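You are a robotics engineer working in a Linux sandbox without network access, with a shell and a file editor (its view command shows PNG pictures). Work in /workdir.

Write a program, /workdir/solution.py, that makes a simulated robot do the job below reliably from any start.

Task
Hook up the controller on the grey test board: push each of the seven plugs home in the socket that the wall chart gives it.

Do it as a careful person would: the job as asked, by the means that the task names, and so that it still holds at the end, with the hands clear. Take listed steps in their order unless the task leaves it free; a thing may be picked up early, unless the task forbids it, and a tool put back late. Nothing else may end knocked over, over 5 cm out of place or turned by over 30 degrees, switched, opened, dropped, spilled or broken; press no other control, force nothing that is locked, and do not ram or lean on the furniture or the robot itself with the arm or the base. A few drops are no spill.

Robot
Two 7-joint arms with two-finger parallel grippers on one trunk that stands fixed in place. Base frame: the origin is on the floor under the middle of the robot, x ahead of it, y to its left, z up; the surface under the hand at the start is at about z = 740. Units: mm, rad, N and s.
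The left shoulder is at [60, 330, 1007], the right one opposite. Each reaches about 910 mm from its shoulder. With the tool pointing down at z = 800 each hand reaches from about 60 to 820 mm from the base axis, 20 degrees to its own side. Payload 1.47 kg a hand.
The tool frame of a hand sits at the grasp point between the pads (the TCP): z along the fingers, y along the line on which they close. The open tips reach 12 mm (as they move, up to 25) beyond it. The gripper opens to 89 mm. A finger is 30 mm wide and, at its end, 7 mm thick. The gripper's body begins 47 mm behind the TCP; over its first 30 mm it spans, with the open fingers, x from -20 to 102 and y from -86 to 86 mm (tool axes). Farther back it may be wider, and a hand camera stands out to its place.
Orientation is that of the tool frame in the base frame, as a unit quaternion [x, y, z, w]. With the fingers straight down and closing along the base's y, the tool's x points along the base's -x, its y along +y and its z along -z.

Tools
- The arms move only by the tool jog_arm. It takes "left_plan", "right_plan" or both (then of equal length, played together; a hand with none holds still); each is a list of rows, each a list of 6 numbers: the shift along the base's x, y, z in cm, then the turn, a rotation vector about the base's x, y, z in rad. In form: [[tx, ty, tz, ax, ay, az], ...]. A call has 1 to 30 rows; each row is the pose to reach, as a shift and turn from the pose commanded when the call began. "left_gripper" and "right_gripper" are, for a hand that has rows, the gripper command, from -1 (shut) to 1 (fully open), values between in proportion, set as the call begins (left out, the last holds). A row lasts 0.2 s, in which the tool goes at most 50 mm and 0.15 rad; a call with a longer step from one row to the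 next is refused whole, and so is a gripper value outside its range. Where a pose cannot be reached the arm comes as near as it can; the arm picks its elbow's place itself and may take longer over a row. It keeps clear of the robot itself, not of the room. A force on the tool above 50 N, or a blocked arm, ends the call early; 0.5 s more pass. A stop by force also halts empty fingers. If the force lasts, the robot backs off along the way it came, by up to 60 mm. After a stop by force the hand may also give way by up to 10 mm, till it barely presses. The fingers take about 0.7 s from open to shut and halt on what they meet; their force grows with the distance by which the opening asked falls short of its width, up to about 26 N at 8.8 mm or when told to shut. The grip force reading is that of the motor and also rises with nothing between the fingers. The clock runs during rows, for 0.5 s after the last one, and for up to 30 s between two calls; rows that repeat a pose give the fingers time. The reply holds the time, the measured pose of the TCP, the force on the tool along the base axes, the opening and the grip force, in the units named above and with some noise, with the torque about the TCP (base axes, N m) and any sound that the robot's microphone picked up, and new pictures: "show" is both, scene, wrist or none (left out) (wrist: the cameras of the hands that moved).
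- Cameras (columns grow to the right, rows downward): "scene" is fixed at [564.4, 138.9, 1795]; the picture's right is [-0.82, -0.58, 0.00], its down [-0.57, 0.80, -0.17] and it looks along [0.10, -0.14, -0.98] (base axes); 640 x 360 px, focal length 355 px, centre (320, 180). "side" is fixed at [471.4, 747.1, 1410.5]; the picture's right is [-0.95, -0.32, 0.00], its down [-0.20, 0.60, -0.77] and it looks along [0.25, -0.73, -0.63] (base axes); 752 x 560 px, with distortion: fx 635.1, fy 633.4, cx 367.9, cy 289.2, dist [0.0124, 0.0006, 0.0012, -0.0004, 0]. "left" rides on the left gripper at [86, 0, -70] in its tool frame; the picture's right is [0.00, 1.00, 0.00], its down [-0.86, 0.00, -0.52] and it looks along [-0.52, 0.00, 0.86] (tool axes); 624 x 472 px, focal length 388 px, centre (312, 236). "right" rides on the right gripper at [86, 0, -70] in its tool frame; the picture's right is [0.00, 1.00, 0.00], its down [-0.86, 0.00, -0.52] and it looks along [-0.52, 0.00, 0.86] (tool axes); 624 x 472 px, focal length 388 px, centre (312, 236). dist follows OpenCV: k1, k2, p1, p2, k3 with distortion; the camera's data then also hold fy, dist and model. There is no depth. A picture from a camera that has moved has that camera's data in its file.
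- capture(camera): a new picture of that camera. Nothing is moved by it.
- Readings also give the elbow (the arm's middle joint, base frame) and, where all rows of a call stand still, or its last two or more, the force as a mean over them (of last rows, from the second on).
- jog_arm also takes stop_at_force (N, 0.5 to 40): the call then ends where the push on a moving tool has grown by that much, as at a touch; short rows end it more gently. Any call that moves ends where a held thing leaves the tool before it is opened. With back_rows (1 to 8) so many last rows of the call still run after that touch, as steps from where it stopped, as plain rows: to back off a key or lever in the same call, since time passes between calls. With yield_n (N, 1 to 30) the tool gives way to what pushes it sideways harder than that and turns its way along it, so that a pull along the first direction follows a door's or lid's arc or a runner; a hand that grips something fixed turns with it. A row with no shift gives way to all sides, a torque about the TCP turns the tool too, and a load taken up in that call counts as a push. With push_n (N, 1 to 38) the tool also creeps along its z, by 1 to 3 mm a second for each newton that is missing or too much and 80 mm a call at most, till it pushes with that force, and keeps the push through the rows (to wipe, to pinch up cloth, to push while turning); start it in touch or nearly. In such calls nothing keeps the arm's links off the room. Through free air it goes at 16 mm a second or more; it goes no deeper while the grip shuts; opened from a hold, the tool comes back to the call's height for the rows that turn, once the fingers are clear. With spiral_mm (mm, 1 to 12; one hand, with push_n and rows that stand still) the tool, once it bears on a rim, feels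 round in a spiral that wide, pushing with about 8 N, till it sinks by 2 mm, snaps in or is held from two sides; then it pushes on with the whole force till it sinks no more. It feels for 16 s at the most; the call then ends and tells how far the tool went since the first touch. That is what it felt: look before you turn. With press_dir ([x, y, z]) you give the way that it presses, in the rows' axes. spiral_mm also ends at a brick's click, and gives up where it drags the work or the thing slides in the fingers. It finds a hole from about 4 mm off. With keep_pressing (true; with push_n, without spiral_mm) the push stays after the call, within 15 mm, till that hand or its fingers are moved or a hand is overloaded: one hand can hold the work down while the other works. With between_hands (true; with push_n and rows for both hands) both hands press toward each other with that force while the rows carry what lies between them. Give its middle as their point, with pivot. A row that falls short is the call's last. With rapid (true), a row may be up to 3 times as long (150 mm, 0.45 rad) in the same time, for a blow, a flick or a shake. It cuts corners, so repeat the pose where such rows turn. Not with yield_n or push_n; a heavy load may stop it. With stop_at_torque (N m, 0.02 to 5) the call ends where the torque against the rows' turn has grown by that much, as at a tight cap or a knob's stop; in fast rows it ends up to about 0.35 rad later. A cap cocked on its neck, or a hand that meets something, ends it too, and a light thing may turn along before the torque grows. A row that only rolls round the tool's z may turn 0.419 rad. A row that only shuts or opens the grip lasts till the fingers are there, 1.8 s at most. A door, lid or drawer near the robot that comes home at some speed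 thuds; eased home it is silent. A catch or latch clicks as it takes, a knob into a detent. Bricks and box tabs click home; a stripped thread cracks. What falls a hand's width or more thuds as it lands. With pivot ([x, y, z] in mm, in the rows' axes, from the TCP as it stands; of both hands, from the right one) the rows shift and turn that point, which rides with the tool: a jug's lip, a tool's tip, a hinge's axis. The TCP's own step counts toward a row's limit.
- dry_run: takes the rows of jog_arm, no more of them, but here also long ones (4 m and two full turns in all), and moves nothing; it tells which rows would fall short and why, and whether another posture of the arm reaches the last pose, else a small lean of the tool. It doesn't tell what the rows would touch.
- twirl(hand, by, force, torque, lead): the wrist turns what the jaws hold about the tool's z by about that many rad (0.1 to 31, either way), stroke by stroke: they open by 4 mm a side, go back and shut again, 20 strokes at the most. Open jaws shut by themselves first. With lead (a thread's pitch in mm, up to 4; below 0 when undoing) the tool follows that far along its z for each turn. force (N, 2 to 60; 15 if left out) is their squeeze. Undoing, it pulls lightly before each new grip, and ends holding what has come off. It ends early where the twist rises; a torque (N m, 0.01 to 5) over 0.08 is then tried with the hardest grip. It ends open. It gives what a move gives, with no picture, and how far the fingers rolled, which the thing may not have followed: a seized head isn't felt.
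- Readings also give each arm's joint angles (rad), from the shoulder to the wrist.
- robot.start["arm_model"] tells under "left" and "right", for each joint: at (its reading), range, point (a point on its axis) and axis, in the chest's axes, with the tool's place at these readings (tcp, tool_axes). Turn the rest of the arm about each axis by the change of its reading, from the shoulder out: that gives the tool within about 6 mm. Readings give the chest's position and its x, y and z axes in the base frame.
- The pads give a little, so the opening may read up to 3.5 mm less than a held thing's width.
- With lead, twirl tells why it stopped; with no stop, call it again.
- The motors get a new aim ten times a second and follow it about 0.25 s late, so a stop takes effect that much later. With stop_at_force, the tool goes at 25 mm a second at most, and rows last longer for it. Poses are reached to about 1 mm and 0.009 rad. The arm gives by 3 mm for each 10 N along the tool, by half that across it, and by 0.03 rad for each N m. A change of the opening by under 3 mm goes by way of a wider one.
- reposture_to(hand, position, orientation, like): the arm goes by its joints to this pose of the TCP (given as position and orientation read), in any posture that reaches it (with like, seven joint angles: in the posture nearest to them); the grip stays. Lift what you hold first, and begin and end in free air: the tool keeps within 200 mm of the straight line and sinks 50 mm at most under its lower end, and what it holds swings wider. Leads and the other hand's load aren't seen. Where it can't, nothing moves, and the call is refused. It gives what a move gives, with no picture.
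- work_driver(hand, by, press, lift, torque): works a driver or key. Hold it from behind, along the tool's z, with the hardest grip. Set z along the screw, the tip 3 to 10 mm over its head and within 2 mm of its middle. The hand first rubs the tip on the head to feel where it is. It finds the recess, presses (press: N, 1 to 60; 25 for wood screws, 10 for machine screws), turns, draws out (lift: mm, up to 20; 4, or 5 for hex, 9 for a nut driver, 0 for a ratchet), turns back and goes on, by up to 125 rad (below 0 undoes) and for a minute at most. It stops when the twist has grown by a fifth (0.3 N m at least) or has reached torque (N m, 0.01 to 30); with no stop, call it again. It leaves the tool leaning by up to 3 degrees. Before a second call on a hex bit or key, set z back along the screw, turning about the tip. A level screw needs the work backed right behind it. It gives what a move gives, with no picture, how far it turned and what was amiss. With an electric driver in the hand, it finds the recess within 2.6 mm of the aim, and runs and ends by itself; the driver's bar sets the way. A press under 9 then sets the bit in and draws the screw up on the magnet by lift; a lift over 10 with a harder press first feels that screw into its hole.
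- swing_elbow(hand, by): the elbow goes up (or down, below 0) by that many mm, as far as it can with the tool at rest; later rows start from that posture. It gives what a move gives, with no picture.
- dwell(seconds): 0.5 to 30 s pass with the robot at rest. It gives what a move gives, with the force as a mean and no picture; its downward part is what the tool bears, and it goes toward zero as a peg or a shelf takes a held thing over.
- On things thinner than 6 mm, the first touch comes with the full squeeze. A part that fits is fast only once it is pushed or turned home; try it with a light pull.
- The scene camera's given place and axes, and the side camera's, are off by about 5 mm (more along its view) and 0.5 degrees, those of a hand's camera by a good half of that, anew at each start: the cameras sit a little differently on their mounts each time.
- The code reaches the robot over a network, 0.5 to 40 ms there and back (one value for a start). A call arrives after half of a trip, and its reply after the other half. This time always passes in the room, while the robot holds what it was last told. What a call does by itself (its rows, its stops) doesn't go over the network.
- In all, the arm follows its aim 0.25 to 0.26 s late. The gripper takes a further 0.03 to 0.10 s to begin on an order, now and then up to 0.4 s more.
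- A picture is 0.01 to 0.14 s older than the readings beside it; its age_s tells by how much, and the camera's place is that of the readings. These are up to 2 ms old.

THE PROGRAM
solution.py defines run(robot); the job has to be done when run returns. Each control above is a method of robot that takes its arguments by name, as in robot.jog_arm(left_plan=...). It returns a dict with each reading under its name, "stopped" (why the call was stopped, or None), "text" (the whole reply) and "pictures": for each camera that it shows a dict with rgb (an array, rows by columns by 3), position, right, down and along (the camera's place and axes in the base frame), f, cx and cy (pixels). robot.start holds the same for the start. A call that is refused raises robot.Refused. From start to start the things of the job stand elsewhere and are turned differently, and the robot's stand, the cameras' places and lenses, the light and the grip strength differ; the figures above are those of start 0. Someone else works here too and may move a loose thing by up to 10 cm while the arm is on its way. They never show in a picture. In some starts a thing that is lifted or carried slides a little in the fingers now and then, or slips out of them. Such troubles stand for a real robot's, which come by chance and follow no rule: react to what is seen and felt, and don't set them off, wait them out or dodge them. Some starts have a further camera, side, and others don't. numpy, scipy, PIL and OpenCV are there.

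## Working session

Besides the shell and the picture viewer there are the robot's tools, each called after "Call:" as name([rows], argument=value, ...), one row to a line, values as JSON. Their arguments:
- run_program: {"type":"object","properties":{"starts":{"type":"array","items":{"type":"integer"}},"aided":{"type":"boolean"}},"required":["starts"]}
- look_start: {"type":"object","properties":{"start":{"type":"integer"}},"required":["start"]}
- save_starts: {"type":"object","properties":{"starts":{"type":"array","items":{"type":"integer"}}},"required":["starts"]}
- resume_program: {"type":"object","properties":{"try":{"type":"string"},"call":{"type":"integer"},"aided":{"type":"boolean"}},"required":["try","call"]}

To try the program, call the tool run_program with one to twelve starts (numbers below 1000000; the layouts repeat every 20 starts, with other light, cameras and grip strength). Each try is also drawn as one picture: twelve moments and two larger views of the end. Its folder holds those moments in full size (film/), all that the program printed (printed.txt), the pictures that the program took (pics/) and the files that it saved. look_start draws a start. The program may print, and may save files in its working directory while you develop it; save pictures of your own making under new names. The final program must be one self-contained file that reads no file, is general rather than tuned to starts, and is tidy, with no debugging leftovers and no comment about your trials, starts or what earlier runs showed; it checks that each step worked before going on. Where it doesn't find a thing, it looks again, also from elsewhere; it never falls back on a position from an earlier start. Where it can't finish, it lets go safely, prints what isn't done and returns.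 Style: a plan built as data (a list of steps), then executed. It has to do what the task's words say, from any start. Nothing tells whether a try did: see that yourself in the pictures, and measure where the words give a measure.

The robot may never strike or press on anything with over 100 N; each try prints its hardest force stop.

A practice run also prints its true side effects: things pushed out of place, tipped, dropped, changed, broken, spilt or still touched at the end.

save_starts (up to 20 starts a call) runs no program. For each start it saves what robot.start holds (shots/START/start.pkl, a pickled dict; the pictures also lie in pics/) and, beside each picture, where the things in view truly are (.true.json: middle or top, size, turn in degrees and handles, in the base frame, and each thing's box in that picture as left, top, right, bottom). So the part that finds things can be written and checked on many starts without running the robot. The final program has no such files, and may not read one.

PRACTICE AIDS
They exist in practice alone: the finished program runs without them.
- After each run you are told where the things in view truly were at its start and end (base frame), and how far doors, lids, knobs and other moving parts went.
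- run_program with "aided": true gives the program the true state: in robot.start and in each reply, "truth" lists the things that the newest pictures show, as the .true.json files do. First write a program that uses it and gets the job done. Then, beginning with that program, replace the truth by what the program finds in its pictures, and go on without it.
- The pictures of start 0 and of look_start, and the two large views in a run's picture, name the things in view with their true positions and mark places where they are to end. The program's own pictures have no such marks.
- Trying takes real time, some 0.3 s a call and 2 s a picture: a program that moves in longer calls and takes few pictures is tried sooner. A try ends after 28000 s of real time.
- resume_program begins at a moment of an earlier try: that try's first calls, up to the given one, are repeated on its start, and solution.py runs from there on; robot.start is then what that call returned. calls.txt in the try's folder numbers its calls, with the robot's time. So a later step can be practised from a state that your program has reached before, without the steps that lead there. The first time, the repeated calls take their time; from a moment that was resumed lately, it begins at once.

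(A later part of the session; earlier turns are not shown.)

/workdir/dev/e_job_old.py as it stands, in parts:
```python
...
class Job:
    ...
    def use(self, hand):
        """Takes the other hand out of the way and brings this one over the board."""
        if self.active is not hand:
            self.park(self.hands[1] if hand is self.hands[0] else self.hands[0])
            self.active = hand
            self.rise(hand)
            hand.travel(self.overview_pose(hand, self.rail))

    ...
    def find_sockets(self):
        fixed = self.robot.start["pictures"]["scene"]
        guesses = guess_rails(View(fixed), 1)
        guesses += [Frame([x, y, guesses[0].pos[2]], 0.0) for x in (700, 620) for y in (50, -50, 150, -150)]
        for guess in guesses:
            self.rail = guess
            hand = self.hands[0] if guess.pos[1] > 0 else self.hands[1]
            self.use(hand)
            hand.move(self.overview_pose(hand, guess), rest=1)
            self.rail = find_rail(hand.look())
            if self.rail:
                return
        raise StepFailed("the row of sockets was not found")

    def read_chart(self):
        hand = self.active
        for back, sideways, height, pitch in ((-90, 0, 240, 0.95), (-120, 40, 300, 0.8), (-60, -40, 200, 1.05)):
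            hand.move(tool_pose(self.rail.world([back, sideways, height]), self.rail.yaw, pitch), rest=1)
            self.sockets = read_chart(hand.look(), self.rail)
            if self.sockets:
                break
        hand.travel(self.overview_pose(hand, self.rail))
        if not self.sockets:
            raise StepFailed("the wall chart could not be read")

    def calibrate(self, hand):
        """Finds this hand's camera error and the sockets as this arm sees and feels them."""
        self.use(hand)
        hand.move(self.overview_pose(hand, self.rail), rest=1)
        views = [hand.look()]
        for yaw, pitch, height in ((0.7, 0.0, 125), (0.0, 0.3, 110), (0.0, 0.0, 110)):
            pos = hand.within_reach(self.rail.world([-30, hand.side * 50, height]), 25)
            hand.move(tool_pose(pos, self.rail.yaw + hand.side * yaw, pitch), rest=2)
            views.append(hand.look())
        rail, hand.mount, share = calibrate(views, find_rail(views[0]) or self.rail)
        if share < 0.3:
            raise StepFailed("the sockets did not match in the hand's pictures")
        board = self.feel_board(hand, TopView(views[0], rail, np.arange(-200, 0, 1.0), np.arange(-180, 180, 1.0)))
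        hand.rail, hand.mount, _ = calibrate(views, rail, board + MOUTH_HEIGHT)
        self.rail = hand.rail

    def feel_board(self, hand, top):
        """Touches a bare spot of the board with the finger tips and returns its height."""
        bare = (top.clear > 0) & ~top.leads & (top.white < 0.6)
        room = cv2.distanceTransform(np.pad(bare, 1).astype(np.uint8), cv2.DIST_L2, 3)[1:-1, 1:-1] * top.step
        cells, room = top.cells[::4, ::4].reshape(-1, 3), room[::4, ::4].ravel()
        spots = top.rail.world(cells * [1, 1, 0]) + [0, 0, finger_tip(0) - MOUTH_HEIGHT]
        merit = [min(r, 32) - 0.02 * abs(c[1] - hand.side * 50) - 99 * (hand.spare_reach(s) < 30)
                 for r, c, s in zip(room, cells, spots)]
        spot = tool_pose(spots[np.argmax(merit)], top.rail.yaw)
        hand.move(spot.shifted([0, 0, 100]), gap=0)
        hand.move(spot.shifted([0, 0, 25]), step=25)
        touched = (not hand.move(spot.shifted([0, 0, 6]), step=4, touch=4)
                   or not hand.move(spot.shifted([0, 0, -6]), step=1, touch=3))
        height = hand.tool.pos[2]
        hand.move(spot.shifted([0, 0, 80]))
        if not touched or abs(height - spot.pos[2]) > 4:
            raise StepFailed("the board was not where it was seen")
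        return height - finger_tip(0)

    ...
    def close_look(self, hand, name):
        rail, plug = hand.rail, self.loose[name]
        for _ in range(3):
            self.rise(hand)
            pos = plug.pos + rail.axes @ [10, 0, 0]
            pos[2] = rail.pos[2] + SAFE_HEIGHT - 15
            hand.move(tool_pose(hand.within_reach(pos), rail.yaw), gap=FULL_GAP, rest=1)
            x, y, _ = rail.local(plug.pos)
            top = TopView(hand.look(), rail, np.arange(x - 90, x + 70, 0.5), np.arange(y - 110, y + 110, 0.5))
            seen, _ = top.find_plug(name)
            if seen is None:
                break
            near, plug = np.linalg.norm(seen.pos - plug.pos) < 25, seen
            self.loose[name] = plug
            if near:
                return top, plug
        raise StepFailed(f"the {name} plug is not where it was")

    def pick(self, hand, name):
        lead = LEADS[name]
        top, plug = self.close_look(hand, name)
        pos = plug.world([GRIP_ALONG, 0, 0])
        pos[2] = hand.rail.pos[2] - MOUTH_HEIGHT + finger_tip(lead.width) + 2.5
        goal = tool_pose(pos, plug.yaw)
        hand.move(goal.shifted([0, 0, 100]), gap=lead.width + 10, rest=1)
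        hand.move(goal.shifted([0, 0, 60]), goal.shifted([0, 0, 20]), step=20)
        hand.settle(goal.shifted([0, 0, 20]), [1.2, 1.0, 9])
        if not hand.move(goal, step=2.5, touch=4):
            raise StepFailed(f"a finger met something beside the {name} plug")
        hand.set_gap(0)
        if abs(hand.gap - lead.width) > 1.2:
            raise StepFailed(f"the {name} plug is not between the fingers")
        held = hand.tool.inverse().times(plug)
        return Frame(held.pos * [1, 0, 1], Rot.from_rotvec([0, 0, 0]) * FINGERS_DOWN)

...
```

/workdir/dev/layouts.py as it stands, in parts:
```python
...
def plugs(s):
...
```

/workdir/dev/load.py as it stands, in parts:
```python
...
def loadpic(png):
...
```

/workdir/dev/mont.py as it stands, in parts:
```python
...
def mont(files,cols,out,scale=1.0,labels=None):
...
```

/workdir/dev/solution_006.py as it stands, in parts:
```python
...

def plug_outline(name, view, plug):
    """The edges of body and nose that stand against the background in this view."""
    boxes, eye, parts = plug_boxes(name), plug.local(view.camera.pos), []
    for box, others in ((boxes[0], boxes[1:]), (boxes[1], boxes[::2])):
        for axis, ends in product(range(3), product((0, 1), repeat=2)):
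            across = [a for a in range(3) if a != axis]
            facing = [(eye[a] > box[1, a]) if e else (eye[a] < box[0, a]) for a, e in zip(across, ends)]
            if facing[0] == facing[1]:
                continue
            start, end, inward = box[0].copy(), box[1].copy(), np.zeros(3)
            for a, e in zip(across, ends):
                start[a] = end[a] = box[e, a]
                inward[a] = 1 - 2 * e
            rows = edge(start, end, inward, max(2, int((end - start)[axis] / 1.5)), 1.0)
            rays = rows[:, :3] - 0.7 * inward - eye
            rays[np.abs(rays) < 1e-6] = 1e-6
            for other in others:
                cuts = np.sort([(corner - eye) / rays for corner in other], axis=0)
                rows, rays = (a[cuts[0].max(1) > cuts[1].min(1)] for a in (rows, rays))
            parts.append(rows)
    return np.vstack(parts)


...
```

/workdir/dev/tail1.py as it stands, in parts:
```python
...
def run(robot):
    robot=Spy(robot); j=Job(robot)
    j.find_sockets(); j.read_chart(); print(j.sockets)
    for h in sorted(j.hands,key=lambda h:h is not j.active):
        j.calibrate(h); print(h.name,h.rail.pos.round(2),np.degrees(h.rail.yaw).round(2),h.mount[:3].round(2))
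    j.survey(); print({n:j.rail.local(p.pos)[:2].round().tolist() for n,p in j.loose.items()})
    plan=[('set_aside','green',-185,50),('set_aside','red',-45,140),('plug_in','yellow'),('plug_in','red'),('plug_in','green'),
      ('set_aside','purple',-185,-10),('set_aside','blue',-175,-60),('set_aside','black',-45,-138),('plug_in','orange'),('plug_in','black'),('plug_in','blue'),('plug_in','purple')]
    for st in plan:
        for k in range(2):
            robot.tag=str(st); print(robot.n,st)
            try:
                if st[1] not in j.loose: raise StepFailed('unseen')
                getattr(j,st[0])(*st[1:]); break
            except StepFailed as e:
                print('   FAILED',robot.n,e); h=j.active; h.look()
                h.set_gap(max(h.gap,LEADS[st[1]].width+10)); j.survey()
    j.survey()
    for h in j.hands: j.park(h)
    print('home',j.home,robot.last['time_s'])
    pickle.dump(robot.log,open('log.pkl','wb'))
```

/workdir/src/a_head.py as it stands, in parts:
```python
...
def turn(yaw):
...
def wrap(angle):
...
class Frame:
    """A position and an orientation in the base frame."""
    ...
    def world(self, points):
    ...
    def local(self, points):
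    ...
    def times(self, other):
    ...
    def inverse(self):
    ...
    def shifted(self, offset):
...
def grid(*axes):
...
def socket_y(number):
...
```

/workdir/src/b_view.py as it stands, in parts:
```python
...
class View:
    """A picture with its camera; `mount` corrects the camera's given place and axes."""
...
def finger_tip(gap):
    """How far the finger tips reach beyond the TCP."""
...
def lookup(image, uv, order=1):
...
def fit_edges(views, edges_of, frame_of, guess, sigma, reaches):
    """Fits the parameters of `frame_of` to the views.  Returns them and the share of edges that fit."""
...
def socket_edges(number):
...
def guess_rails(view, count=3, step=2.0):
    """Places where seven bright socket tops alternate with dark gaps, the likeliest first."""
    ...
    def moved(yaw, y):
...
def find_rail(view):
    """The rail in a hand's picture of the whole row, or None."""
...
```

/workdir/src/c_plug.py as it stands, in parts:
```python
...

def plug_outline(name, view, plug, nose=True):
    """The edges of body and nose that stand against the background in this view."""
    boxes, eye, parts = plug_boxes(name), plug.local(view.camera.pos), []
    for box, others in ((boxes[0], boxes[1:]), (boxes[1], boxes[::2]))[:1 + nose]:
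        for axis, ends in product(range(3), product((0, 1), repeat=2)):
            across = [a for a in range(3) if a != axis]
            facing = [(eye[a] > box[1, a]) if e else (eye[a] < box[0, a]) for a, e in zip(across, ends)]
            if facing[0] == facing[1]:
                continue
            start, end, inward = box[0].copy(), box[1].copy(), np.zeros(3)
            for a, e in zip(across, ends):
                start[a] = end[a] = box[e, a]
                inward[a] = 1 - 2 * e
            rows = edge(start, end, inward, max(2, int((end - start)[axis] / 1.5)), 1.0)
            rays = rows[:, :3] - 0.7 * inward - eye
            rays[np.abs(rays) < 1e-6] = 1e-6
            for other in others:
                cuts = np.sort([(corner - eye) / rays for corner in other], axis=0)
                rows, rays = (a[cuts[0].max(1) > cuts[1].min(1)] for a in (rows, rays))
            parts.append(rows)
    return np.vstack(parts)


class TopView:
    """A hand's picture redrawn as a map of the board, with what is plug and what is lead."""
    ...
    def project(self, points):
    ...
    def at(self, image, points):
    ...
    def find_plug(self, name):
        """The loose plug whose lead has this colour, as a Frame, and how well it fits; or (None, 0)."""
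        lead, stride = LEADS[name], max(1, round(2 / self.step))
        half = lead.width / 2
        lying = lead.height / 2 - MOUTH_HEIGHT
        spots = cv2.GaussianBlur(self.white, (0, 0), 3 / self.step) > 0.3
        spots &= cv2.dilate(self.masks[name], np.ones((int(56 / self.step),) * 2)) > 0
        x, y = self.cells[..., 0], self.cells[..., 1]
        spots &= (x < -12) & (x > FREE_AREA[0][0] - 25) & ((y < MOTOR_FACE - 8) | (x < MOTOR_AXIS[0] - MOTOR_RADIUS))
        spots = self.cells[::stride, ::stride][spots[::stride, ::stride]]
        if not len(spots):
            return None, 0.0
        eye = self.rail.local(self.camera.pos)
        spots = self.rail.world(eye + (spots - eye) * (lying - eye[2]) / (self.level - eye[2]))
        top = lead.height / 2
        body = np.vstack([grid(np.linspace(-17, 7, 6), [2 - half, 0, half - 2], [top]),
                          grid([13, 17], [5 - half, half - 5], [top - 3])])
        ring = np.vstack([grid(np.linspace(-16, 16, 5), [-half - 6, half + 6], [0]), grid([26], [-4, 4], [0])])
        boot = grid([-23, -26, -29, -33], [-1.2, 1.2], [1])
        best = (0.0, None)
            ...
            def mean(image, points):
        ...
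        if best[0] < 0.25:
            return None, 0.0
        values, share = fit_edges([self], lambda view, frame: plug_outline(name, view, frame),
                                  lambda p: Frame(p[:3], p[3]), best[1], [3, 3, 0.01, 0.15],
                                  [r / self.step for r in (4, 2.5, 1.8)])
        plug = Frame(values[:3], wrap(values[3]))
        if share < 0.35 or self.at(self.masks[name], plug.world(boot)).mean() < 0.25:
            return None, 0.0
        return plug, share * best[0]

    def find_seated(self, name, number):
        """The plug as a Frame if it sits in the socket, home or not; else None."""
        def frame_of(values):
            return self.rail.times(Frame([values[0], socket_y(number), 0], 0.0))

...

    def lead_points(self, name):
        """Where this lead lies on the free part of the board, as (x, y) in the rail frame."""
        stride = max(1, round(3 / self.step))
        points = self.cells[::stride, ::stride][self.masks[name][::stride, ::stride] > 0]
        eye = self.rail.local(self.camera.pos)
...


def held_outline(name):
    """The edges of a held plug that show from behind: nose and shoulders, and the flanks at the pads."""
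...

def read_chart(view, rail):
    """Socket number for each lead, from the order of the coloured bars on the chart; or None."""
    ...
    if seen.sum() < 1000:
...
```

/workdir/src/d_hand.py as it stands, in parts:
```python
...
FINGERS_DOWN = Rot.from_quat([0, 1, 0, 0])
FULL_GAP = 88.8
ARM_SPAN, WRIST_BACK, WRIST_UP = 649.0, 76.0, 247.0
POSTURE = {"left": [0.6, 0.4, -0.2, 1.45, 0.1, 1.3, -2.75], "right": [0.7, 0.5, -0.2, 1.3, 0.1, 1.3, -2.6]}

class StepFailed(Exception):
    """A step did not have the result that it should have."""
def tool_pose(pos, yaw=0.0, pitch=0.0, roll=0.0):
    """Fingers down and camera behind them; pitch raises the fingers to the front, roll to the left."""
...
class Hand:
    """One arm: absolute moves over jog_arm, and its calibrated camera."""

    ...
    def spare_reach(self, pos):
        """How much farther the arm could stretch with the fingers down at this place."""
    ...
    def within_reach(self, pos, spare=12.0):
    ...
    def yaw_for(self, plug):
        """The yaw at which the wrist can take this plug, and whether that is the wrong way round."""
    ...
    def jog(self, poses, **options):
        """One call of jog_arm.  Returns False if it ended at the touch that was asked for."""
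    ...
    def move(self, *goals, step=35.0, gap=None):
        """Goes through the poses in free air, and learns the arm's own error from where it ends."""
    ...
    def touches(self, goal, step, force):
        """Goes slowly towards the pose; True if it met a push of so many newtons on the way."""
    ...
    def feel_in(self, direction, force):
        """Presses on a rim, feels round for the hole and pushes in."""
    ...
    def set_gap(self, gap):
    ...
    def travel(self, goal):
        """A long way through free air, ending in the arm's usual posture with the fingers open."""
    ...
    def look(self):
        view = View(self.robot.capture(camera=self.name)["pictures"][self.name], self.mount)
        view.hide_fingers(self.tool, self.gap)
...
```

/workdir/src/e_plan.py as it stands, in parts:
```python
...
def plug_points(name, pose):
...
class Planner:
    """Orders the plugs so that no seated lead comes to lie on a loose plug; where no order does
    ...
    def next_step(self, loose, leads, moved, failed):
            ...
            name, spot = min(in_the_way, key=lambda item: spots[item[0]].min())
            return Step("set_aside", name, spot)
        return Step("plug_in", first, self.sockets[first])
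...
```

```bash
cd /workdir && cat > src/f_job.py <<'E'
# ---------------------------------------------------------------- the job

OVERVIEW = (-133.0, 256.0)  # of the TCP, behind and above the sockets' mouths
SAFE_HEIGHT = 125.0  # of the TCP over the mouths: the finger tips clear everything on the board
CARRY_LIFT = 45.0
PUSH_FORCE = 22.0
FIRM_GRIPS = (-11, -8, -15, -19)  # of the TCP along the plug; the fingers end short of the shoulder
END_GRIPS = (-25, -2, 6, 14, 26, -46)  # good for drawing a plug out from among other things
MOST_FAILURES = 7  # for one plug

Hold = namedtuple("Hold", "plug in_hand along backwards")


class Job:
    def __init__(self, robot):
        self.robot = robot
        self.left, self.right = self.hands = Hand(robot, "left"), Hand(robot, "right")
        self.active = self.rail = self.sockets = self.planner = None
        self.home, self.unlatched, self.loose, self.leads = set(), {}, {}, {}
        self.moved, self.failed, self.tried = Counter(), Counter(), Counter()

    def do(self, step):
        getattr(self, step.action)(*(item for item in step[1:] if item is not None))

    # -- moving about

    def rise(self, hand):
        climb = (self.rail.pos[2] if self.rail else BENCH_HEIGHT + 24) + SAFE_HEIGHT - hand.aim.pos[2]
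        if climb > 20:
            top = hand.aim.shifted([0, 0, climb])
            hand.move(hand.aim.shifted([0, 0, min(climb, 40)]),
                      top.shifted([min(hand.spare_reach(top.pos) - 12, 0), 0, 0]))

    def park(self, hand):
        self.rise(hand)
        hand.travel(tool_pose([500, hand.side * 340, BENCH_HEIGHT + 280]))

    def use(self, hand):
        """Takes the other hand out of the way and brings this one over the board."""
        if self.active is not hand:
            self.park(self.right if hand is self.left else self.left)
            self.active = hand
            self.rise(hand)
            hand.travel(self.overview_pose(hand))

    def overview_pose(self, hand, back=0.0, sideways=0.0):
        return tool_pose(hand.within_reach(self.rail.world([OVERVIEW[0] - back, sideways, OVERVIEW[1]])), self.rail.yaw)

    def reach(self, hand, *poses):
        """The least spare reach of a hand that carries a plug between these (x, y, yaw) of the rail frame."""
        places = [self.rail.world(np.multiply(pose, [1, 1, 0]) + [FIRM_GRIPS[0], 0, 50]) for pose in poses]
        return np.min(np.broadcast_arrays(*map(hand.spare_reach, places)), axis=0)

    def can_carry(self, *poses):
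        return np.maximum(self.reach(self.left, *poses), self.reach(self.right, *poses)) > 10

    def best_hand(self, *poses):
        hand = max(self.hands, key=lambda hand: min(self.reach(hand, *poses), 40) + 15 * (hand is self.active))
        if self.reach(hand, *poses) < 10:
            hand = max(self.hands, key=lambda hand: self.reach(hand, *poses))
        self.use(hand)
        return hand

    def flat(self, plug):
        return np.array([*self.rail.local(plug.pos)[:2], wrap(plug.yaw - self.rail.yaw)])

    # -- getting to know the place

    def find_sockets(self):
        guesses = guess_rails(View(self.robot.start["pictures"]["scene"]), 1)
        guesses += [Frame([x, y, guesses[0].pos[2]], 0.0) for x in (700, 620) for y in (50, -50, 150, -150)]
        for guess in guesses:
            self.rail = guess
            hand = self.left if guess.pos[1] > 0 else self.right
            self.use(hand)
            hand.move(self.overview_pose(hand))
            self.rail = find_rail(hand.look())
            if self.rail:
                return
        raise StepFailed("the row of sockets was not found")

    def read_chart(self):
        hand = self.active
        for back, sideways, height, pitch in ((-90, 0, 240, 0.95), (-120, 40, 300, 0.8), (-60, -40, 200, 1.05)):
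            hand.move(tool_pose(self.rail.world([back, sideways, height]), self.rail.yaw, pitch))
            self.sockets = read_chart(hand.look(), self.rail)
            if self.sockets:
                break
        hand.travel(self.overview_pose(hand))
        if not self.sockets:
            raise StepFailed("the wall chart could not be read")
        self.planner = Planner(self.sockets, self.can_carry)

    def calibrate(self, hand):
        """Finds this hand's camera error and the sockets as this arm sees and feels them."""
        self.use(hand)
        self.rise(hand)
        hand.move(self.overview_pose(hand), gap=FULL_GAP)
        views = [hand.look()]
        for yaw, pitch, height in ((0.7, 0.0, 125), (0.0, 0.3, 110), (0.0, 0.0, 110)):
            pos = hand.within_reach(self.rail.world([-30, hand.side * 50, height]), 25)
            hand.move(tool_pose(pos, self.rail.yaw + hand.side * yaw, pitch))
            views.append(hand.look())
        rail, _, share = calibrate(views, find_rail(views[0]) or self.rail)
        if share < 0.3:
            raise StepFailed("the sockets did not match in the hand's pictures")
        board = self.feel_board(hand, TopView(views[0], rail, np.arange(-200, 0, 1.0), np.arange(-180, 180, 1.0)))
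        hand.rail, hand.mount, _ = calibrate(views, rail, board + MOUTH_HEIGHT)
        self.rail = hand.rail

    def feel_board(self, hand, top):
        """Touches a bare spot of the board with the finger tips and returns its height."""
        bare = (top.clear > 0) & ~top.leads & (top.white < 0.6)
        room = cv2.distanceTransform(np.pad(bare, 1).astype(np.uint8), cv2.DIST_L2, 3)[1:-1, 1:-1] * top.step
        spots = top.rail.world(top.cells * [1, 1, 0]) + [0, 0, finger_tip(0) - MOUTH_HEIGHT]
        merit = np.minimum(room, 32) - 0.02 * np.abs(top.cells[..., 1] - hand.side * 50)
        spot = tool_pose(spots.reshape(-1, 3)[np.argmax(merit - 99 * (hand.spare_reach(spots) < 30))], top.rail.yaw)
        hand.move(spot.shifted([0, 0, 100]), spot.shifted([0, 0, 25]), step=25, gap=0)
        touched = hand.touches(spot.shifted([0, 0, 6]), 4, 4) or hand.touches(spot.shifted([0, 0, -6]), 1, 3)
        height = hand.tool.pos[2] + PAD_GIVE
        self.rise(hand)
        if not touched or abs(height - spot.pos[2]) > 3:
            raise StepFailed("the board was not where it was seen")
        return height - finger_tip(0)

    def survey(self):
        """Finds each plug, in its socket or on the board; looks from elsewhere for those not seen."""
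        self.home, self.unlatched, self.loose, self.leads = set(), {}, {}, {}
        for back, sideways in ((0, 0), (50, 110), (50, -110), (-50, 130), (-50, -130)):
            unseen = set(LEADS) - self.home - set(self.unlatched) - set(self.loose)
            if not unseen:
                break
            hand = self.best_hand([OVERVIEW[0] - back, sideways, 0]) if sideways else self.active
            self.rise(hand)
            hand.move(self.overview_pose(hand, back, sideways), gap=FULL_GAP)
            top = TopView(hand.look(), hand.rail, np.arange(-280, 10, 1.0), np.arange(-300, 280, 1.0))
            for name in unseen:
                self.leads[name] = top.lead_points(name)
                seated = top.find_seated(name, self.sockets[name])
                if seated and hand.rail.local(seated.pos)[0] > -PLUG_SHOULDER - 2:
                    self.home.add(name)
                elif seated:
                    self.unlatched[name] = seated
                elif plug := top.find_plug(name):
                    self.loose[name] = plug

    def close_look(self, hand, name):
        """Looks at the plug from just above, and follows it if it has been moved."""
        rail = hand.rail
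        for _ in range(3):
            self.rise(hand)
            x, y, _ = rail.local(self.loose[name].pos)
            hand.move(tool_pose(hand.within_reach(rail.world([x + 10, y, SAFE_HEIGHT - 15])), rail.yaw), gap=FULL_GAP)
            top = TopView(hand.look(), rail, np.arange(x - 90, x + 70, 0.5), np.arange(y - 110, y + 110, 0.5))
            plug = top.find_plug(name)
            if plug is None:
                break
            shift, self.loose[name] = np.linalg.norm(plug.pos - self.loose[name].pos), plug
            if shift < 25:
                return top
        raise StepFailed(f"the {name} plug is not where it was")

    # -- taking and leaving a plug

    def choose_grip(self, top, name):
        """Where along the plug the fingers have most room, and how high their tips must stay."""
        plug, half, low = self.loose[name], LEADS[name].width / 2, 3 - LEADS[name].height / 2
        strangers = sum(mask for other, mask in top.masks.items() if other != name) > 0
        neighbours = np.vstack([np.full((1, 2), 999.0)]
                               + [plug_points(other, self.flat(p)) for other, p in self.loose.items() if other != name])
        neighbours = plug.local(self.rail.world(np.pad(neighbours, ((0, 0), (0, 1)))))
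        options = []
        for rank, along in enumerate(FIRM_GRIPS + END_GRIPS):
            xs = np.linspace(along - 16, along + 16, 17)
            sides = np.outer([-1, 1], np.linspace(half + 1.5, half + FINGER_ROOM + 1, 8)).ravel()
            beside = top.at(top.leads, plug.world(grid(xs, sides, [low]))).mean()
            across = top.at(strangers, plug.world(grid(xs, np.linspace(1 - half, half - 1, 7), [-low + 5]))).mean()
            blocked = np.any((np.abs(neighbours[:, 0] - along) < 19) & (np.abs(neighbours[:, 1]) < half + FINGER_ROOM))
            blocked |= self.rail.local(plug.world([along + 15, 0, 0]))[0] > -7
            cost = (0.05 * rank + 1.5 * (along in END_GRIPS) + 3 * beside + 30 * across + 5 * blocked
                    + 0.9 * self.tried[name, along])
            options.append((cost, along, 6.5 if beside > 0.01 and PLUG_REAR < along + 10 < PLUG_TIP + 10 else 2.8))
        _, along, height = min(options)
        self.tried[name, along] += 1
        return along, height

    def grasp(self, hand, name, plug, along, height):
        """Takes the plug with the finger tips `height` over its underside."""
        lead, (x, y, _) = LEADS[name], self.flat(plug)
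        yaw, backwards = hand.yaw_for(plug)
        lean = np.sign(y) * 0.16 * (abs(y) > 150 and x > -100)
        tips = plug.world([along, 0, height - lead.height / 2 + abs(lean) * lead.width / 2])
        goal = tool_pose(tips, yaw, roll=lean * np.cos(yaw))
        goal = goal.shifted(-finger_tip(lead.width) * goal.axes[:, 2])
        opening = lead.width + 9 + 30 * abs(np.sin(yaw - plug.yaw))
        hand.move(goal.shifted([0, 0, 100 + self.rail.pos[2] - plug.pos[2] - 14]), gap=opening)
        hand.move(goal.shifted([0, 0, 35]), step=20)
        if hand.touches(goal, 3, 4):
            if hand.tool.pos[2] - goal.pos[2] + height > 8:
                raise StepFailed(f"a finger met something beside the {name} plug")
            hand.jog([hand.aim.shifted([0, 0, 1.2])])
        hand.set_gap(0)
        least = lead.width - 1.5 if PLUG_REAR - 10 < along < PLUG_SHOULDER + 10 else 2
        if not least < hand.gap < lead.width + 1.5:
            raise StepFailed(f"the {name} plug is not between the fingers")
        x, _, z = hand.tool.local(plug.pos)
        in_hand = Frame([x, 0, z], FINGERS_DOWN * turn(np.pi * backwards))
        return Hold(hand.tool.times(in_hand), in_hand, along, backwards)

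    def take(self, hand, name):
        """Takes a loose plug.  One that can be had only by an end, or backwards, is laid down again
        so that it can be taken well; then None is returned."""
        top = self.close_look(hand, name)
        hold = self.grasp(hand, name, self.loose[name], *self.choose_grip(top, name))
        if hold.backwards:
            self.put_down(hand, name, hold, Frame(hold.plug.pos, self.rail.yaw), 12)
        elif hold.along in END_GRIPS:
            room = -50 - self.flat(hold.plug)[0]
            shift = min(room, 35) if hold.along > -10 and room > 15 else -35
            self.put_down(hand, name, hold, hold.plug.shifted(shift * hold.plug.axes[:, 0] * [1, 1, 0]), 1.5)
        else:
            return hold

    def carry(self, hand, name, hold, goal, lift, stop_over=0.0):
        """Lifts the held plug, takes it across and lowers it to `stop_over` above the goal."""
        end, gap = goal.times(hold.in_hand.inverse()), hand.gap
        start, level = hand.aim, hand.aim.pos[2] + lift
        hand.move(start.shifted([0, 0, min(lift, 7)]), start.shifted([0, 0, lift]),
                  end.shifted([0, 0, level - end.pos[2]]), end.shifted([0, 0, min(stop_over, level - end.pos[2])]),
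                  step=14)
        if hand.gap < gap - 2:
            raise StepFailed(f"the {name} plug slipped out of the fingers")
        return end

    def put_down(self, hand, name, hold, goal, lift):
        end = self.carry(hand, name, hold, goal, lift, 12)
        hand.touches(end.shifted([0, 0, -0.5]), 2, 3)
        self.let_go(hand)

    def let_go(self, hand):
        if hand.gap < 40:
            hand.set_gap(max(hand.gap, 12) + 9)
        self.rise(hand)

    # -- the steps

    def set_aside(self, name, spot):
        hand = self.best_hand(self.flat(self.loose[name]), spot)
        hold = self.take(hand, name)
        if hold:
            self.moved[name] += 1
            goal = hand.rail.times(Frame([*spot[:2], LEADS[name].height / 2 - MOUTH_HEIGHT], spot[2]))
            self.put_down(hand, name, hold, goal, CARRY_LIFT / 2)

    def plug_in(self, name, number):
        hand = self.best_hand(self.flat(self.loose[name]), self.planner.mouths[name])
        hold = self.take(hand, name)
        if hold:
            standoff = 22
            before = hand.rail.times(Frame([-PLUG_TIP - standoff, socket_y(number), 0], 0.0))
            pose = self.carry(hand, name, hold, before, CARRY_LIFT)
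            mouth = pose.shifted(standoff * hand.rail.axes[:, 0] + self.sight(hand, name, hold))
            if not any(self.push_home(hand, mouth.shifted([0, 0, rise])) for rise in (0.3, 3, -2)):
                hand.move(pose, step=8)
                self.put_down(hand, name, hold, Frame(hold.plug.pos, hold.plug.yaw), CARRY_LIFT / 2)
                raise StepFailed(f"the {name} plug would not go into socket {number}")
            self.let_go(hand)

    def sight(self, hand, name, hold):
        """The shift that puts the held plug's nose in line with its socket, from a picture of both."""
        view, tool = hand.look(), hand.tool
        view.clear[:] = 1
        nose, nose_share = fit_edges([view], lambda *_: held_outline(name), tool.times(hold.in_hand).shifted,
                                     [0, 0, 0], [2, 1, 0.05], (9, 5, 2.5, 2))
        socket, socket_share = fit_edges([view], lambda *_: socket_edges(self.sockets[name]), hand.rail.shifted,
                                         [0, 0, 0], [0.05, 1, 1], (5, 3, 2))
        return socket * [0, 1, 0] * (socket_share > 0.35) - nose * (nose_share > 0.45)

    def push_home(self, hand, mouth):
        """Feels the nose into the socket, pushes it home and tries it with a light pull."""
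        ahead = hand.rail.axes[:, 0]
        hand.move(mouth.shifted(-6 * ahead), step=5)
        hand.touches(mouth.shifted(4 * ahead), 0.8, 4)
        if (hand.tool.pos - mouth.pos) @ ahead > 2:
            hand.touches(hand.aim.shifted(17 * ahead + [0, 0, 0.8]), 1.2, PUSH_FORCE)
        else:
            hand.feel_in(ahead, PUSH_FORCE)
        return self.is_fast(hand)

    def is_fast(self, hand):
        if hand.gap < 8:
            raise StepFailed("the plug left the fingers at the socket")
        return hand.touches(hand.aim.shifted(-6 * hand.rail.axes[:, 0]), 0.6, 4)

    def press_home(self, name):
        """For a plug that sits in its socket but is not home."""
        hand = self.best_hand(self.planner.mouths[name])
        self.rise(hand)
        self.grasp(hand, name, self.unlatched[name], FIRM_GRIPS[0] - 2, 0.0)
        hand.touches(hand.aim.shifted(18 * hand.rail.axes[:, 0]), 1.2, PUSH_FORCE)
        fast = self.is_fast(hand)
        self.let_go(hand)
        if not fast:
            raise StepFailed(f"the {name} plug did not latch")

    # -- the whole

    def make_plan(self):
        def hopeful(plugs):
            return {name: plug for name, plug in plugs.items() if self.failed[name] < MOST_FAILURES}

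        loose = {name: self.flat(plug) for name, plug in hopeful(self.loose).items()}
        return ([Step("press_home", name) for name in hopeful(self.unlatched)]
                + self.planner.plan(loose, self.leads, self.moved, self.failed))

    def went_as_planned(self, step):
        """Looks at the board; True if the step's plug is where it should be and the others have stayed."""
        expected = {name: self.flat(plug) for name, plug in self.loose.items() if name != step.subject}
        home = set(self.home)
        if step.action == "set_aside":
            expected[step.subject] = step.target
        else:
            home.add(step.subject)
        self.survey()
        return (home == self.home and set(expected) == set(self.loose)
                and all(np.linalg.norm((self.flat(self.loose[name]) - pose) * [1, 1, 30]) < 10
                        for name, pose in expected.items()))

    def prepare(self):
        for step in (Step("find_sockets"), Step("read_chart"), Step("calibrate", self.left),
                     Step("calibrate", self.right), Step("survey")):
            for tries_left in (2, 1, 0):
                try:
                    self.do(step)
                    break
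                except StepFailed:
                    if not tries_left:
                        raise

    def wire_up(self):
        """Follows the plan while the board bears it out, and plans anew when it does not."""
        plan = self.make_plan()
        for _ in range(60):
            if not plan:
                return
            step = plan.pop(0)
            try:
                self.do(step)
            except (StepFailed, self.robot.Refused) as trouble:
                print(f"{trouble}; looking again")
                self.failed[step.subject] += 1
                self.let_go(self.active)
            if not self.went_as_planned(step):
                plan = self.make_plan()

    def finish(self):
        """Leaves the hands open and clear of the board, and tells what is not done."""
        for hand in sorted(self.hands, key=lambda hand: hand is not self.active):
            try:
                self.let_go(hand)
                self.park(hand)
            except (StepFailed, self.robot.Refused) as trouble:
                print(trouble)
        missing = [name for name in LEADS if name not in self.home]
        print("Not plugged in: " + ", ".join(missing) if missing else "All seven plugs are home.")


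def run(robot):
    job = Job(robot)
    try:
        job.prepare()
        job.wire_up()
    except (StepFailed, robot.Refused) as trouble:
        print(f"Cannot go on: {trouble}")
    finally:
        job.finish()
E
python3 - <<'E'
p='/workdir/src/d_hand.py'; s=open(p).read()
s=s.replace("FULL_GAP = 88.8\n","FULL_GAP = 88.8\nPAD_GIVE = 0.7  # of the finger tips in a light touch\n")
open(p,'w').write(s)
p='/workdir/src/c_plug.py'; s=open(p).read()
s=s.replace('''as a Frame, and how well it fits; or (None, 0)."""''','''as a Frame; or None."""''')
s=s.replace("return None, 0.0","return None").replace("return plug, share * best[0]","return plug")
open(p,'w').write(s)
E
cat > dev/tail2.py <<'E'


import pickle, traceback, time as _time
np.set_printoptions(precision=2,suppress=True,linewidth=200)
class Spy:
    def __init__(s,r):
        s.r=r; s.start=r.start; s.Refused=r.Refused; s.n=0; s.truth={}; s.log=[]; s.last=r.start; s.tag=''; s.pics={}
    def __getattr__(s,k):
        def f(**kw):
            r=getattr(s.r,k)(**kw); s.n+=1
            if k in('jog_arm','reposture_to'): s.last=r
            for t in r.get('truth',[]) or []: s.truth[t['name']]=t
            s.log.append((s.n,s.tag,k,kw,{a:b for a,b in r.items() if a not in('pictures',)}))
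            if k=='capture': cv2.imwrite(f'c{s.n:03d}_{kw["camera"]}.jpg',r['pictures'][kw['camera']]['rgb'][...,::-1],[cv2.IMWRITE_JPEG_QUALITY,92]); s.pics[s.n]={a:b for a,b in r['pictures'][kw['camera']].items() if a!='rgb'}
            if r.get('stopped') and 'as much as' not in r['stopped']: print('      STOP',s.n,r['stopped'])
            if r.get('heard') and r['heard']!='snap': print('      heard',s.n,r['heard'])
            return r
        return f
def _wrap(cls,name,after):
    orig=getattr(cls,name)
    def f(self,*a,**k):
        r=orig(self,*a,**k); after(self,r,*a); return r
    setattr(cls,name,f)
def _fmt(st): return f'{st.action}:{getattr(st.subject,"name",st.subject)}'+('' if st.target is None else f':{np.round(st.target).astype(int).tolist()}')
_do=Job.do
def do(self,st):
    self.robot.tag=_fmt(st); print(self.robot.n,f"t={self.robot.last['time_s']}",_fmt(st)); _do(self,st)
Job.do=do
def _sv(j,r):
    print('    survey',j.robot.n,'home',sorted(n[:3] for n in j.home),'unl',{n:j.flat(p)[0].round(1) for n,p in j.unlatched.items()},' '.join(f'{n[:3]}({f[0]:.0f},{f[1]:.0f},{np.degrees(f[2]):.0f})' for n,f in ((n,j.flat(p)) for n,p in sorted(j.loose.items()))))
_wrap(Job,'survey',_sv)
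_wrap(Job,'make_plan',lambda j,r:print('    PLAN',' '.join(_fmt(s) for s in r)))
_wrap(Job,'calibrate',lambda j,r,h:print('    ',h.name,h.rail.pos,np.degrees(h.rail.yaw).round(2),h.mount[:3]))
_wrap(Job,'choose_grip',lambda j,r,top,n:print('    grip',j.robot.n,r,j.flat(j.loose[n])*[1,1,57.3]))
def _gr(j,r,h,n,*a):
    print('    held',j.robot.n,h.name,'gap',h.gap,'in_hand',r.in_hand.pos,'tipz',round(h.tool.pos[2]-25.2-744,1))
    if DEV_PICS: h.look()
DEV_PICS=True
_wrap(Job,'grasp',_gr)
_wrap(Job,'sight',lambda j,r,*a:print('    sight',j.robot.n,r))
def _ph(j,r,h,mouth):
    L=j.robot.log[-3:]
    print('    push',j.robot.n,r,' | '.join(f"{'spiral ' if 'push_n' in kw else ''}{np.array(x[h.name+'_position'])-mouth.pos} {x.get('heard') or ''}" for n,t,k,kw,x in L))
_wrap(Job,'push_home',_ph)
_run=run
def run(robot):
    robot=Spy(robot); t=_time.process_time()
    try: _run(robot)
    except Exception: traceback.print_exc(); print(traceback.format_exc())
    print('cpu',round(_time.process_time()-t))
    pickle.dump(robot.log,open('log.pkl','wb')); pickle.dump(robot.pics,open('pics.pkl','wb'))
E
cat src/*.py dev/tail2.py > solution.py; python3 -c "import solution"; python3 --version; python3 - <<'E'
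exec(open('/workdir/dev/load.py').read())
rail=Frame([697.96,39.97,764],0.)
v=View(loadpic('/workdir/runs/006_start0/pics/320_right.png'),np.array([.4,.25,2,0,0,0]))
top=TopView(v,rail,np.arange(-280,10,1.0),np.arange(-300,280,1.0))
SOCK={'green': 1, 'red': 2, 'yellow': 3, 'orange': 4, 'purple': 5, 'black': 6, 'blue': 7}
for n,k in SOCK.items():
    p=top.find_seated(n,k); print(n,p and rail.local(p.pos),len(top.lead_points(n)))
E
```

```text
Python 3.13.15
green None 74
red [-10.64  92.     0.  ] 184
yellow None 203
orange None 128
purple [ -8.25 -46.     0.  ] 113
black None 32
blue None 156
```

```bash
cd /workdir && cat > dev/t_seat.py <<'E'
exec(open('/workdir/dev/load.py').read())
SOCK={'green': 1, 'red': 2, 'yellow': 3, 'orange': 4, 'purple': 5, 'black': 6, 'blue': 7}
D='/workdir/runs/006_start0/pics/'
ims=[]
for cal,pic in ((['037_right','039_right','042_right','044_right'],'320_right'),(['015_left','017_left','019_left','022_left'],'186_left')):
    views=[View(loadpic(D+f+'.png')) for f in cal]
    rail,mount,share=calibrate(views,Frame([698,40,764],0.),764); print(rail.pos,mount,share)
    v=View(loadpic(D+pic+'.png'),mount)
    top=TopView(v,rail,np.arange(-280,10,1.0),np.arange(-300,280,1.0))
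    im=cv2.resize(np.clip(top.relief,0,255).astype('uint8')[220:,130:470],None,fx=5,fy=5); im=cv2.cvtColor(im,cv2.COLOR_GRAY2BGR)
    for n,k in SOCK.items():
        p=top.find_seated(n,k); print(n,p and rail.local(p.pos))
        f=rail.times(Frame([-9,socket_y(k),0],0.))
        e=plug_outline(n,top,f,nose=False)
        for u in top.project(f.world(e[:,:3])): cv2.circle(im,(int((u[0]-130+.5)*5),int((u[1]-220+.5)*5)),2,(0,0,255),-1)
    ims.append(im)
    ims.append(cv2.resize(v.rgb[190:280,130:510,::-1].astype('uint8'),None,fx=4.4,fy=4.4,interpolation=cv2.INTER_CUBIC))
mont(ims,1,'/tmp/m.png')
E
python3 dev/t_seat.py
```

```text
[697.92  39.83 764.  ] [ 0.27  0.79  1.47 -0.   -0.   -0.  ] 0.8192419825072886
green [ -8.5 138.    0. ]
red [-9.27 92.    0.  ]
yellow [-9.69 46.    0.  ]
orange None
purple [ -8.39 -46.     0.  ]
black None
blue [  -8.44 -138.      0.  ]
[698.49  40.34 764.  ] [-2.16  0.16 -1.9  -0.01 -0.01  0.  ] 0.9137931034482759
green [ -9.62 138.     0.  ]
red [-8.82 92.    0.  ]
yellow [-9.67 46.    0.  ]
orange None
purple None
black None
blue None
```

View /tmp/m.png

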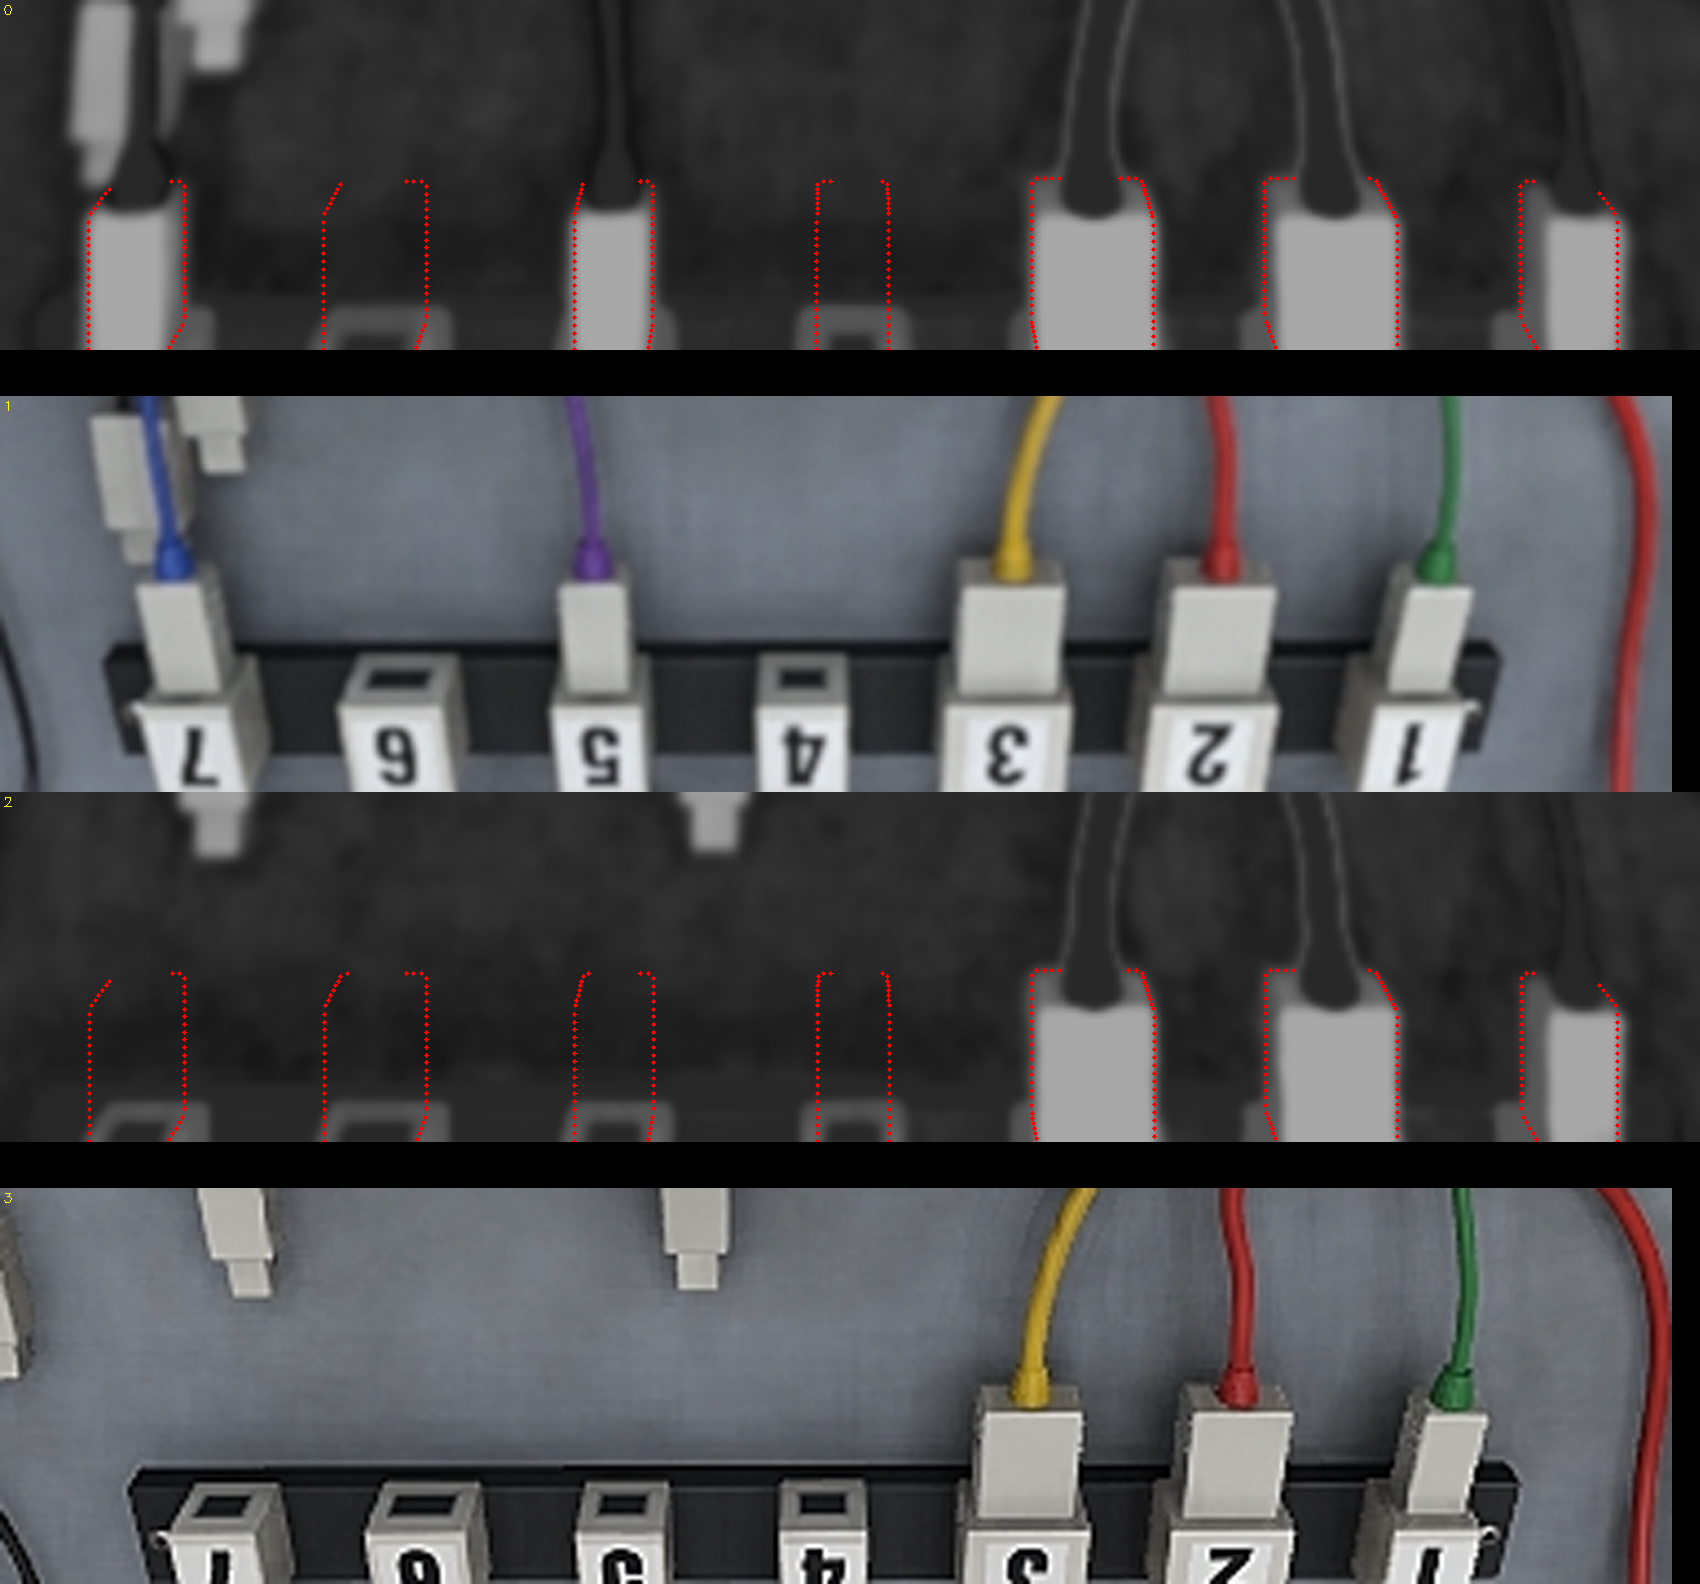

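```bash
cd /workdir && python3 - <<'E'
p='/workdir/src/c_plug.py'; s=open(p).read()
a=s.index('        def frame_of(values):\n            return self.rail.times'); b=s.index('    def lead_points')
s=s[:a]+'''        lead, xs = LEADS[name], np.arange(-42, -20, 0.25)
        lane = grid(xs, socket_y(number) + np.linspace(2 - lead.width / 2, lead.width / 2 - 2, 9), [lead.height / 2])
        profile = lookup(self.relief, self.project(self.rail.world(lane))).reshape(len(xs), -1).mean(1)
        rear = xs[4:-4][np.argmax(profile[8:] - profile[:-8])]
        plug = self.rail.times(Frame([rear - PLUG_REAR, socket_y(number), 0], 0.0))
        boot = self.at(self.masks[name], plug.world(grid([-23, -26, -29], [-1, 1], [1]))).mean()
        body = self.at(self.white, plug.world(grid([-15, -9, -3, 3], [-4, 0, 4], [lead.height / 2]))).mean()
        return plug if boot > 0.5 and body > 0.6 and rear > PLUG_REAR - PLUG_TIP else None

'''+s[b:]
s=s.replace('def plug_outline(name, view, plug, nose=True):','def plug_outline(name, view, plug):').replace('[:1 + nose]','')
open(p,'w').write(s)
E
sed -i 's/,nose=False//' dev/t_seat.py; python3 dev/t_seat.py; cat src/*.py dev/tail2.py > solution.py
```

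```text
[697.92  39.83 764.  ] [ 0.27  0.79  1.47 -0.   -0.   -0.  ] 0.8192419825072886
green [ -8.75 138.     0.  ]
red [-9.5 92.   0. ]
yellow [-9.5 46.   0. ]
orange None
purple [ -9.75 -46.     0.  ]
black None
blue [  -9.75 -138.      0.  ]
[698.49  40.34 764.  ] [-2.16  0.16 -1.9  -0.01 -0.01  0.  ] 0.9137931034482759
green [ -8.75 138.     0.  ]
red [-9.5 92.   0. ]
yellow [-9.5 46.   0. ]
orange None
purple None
black None
blue None
```

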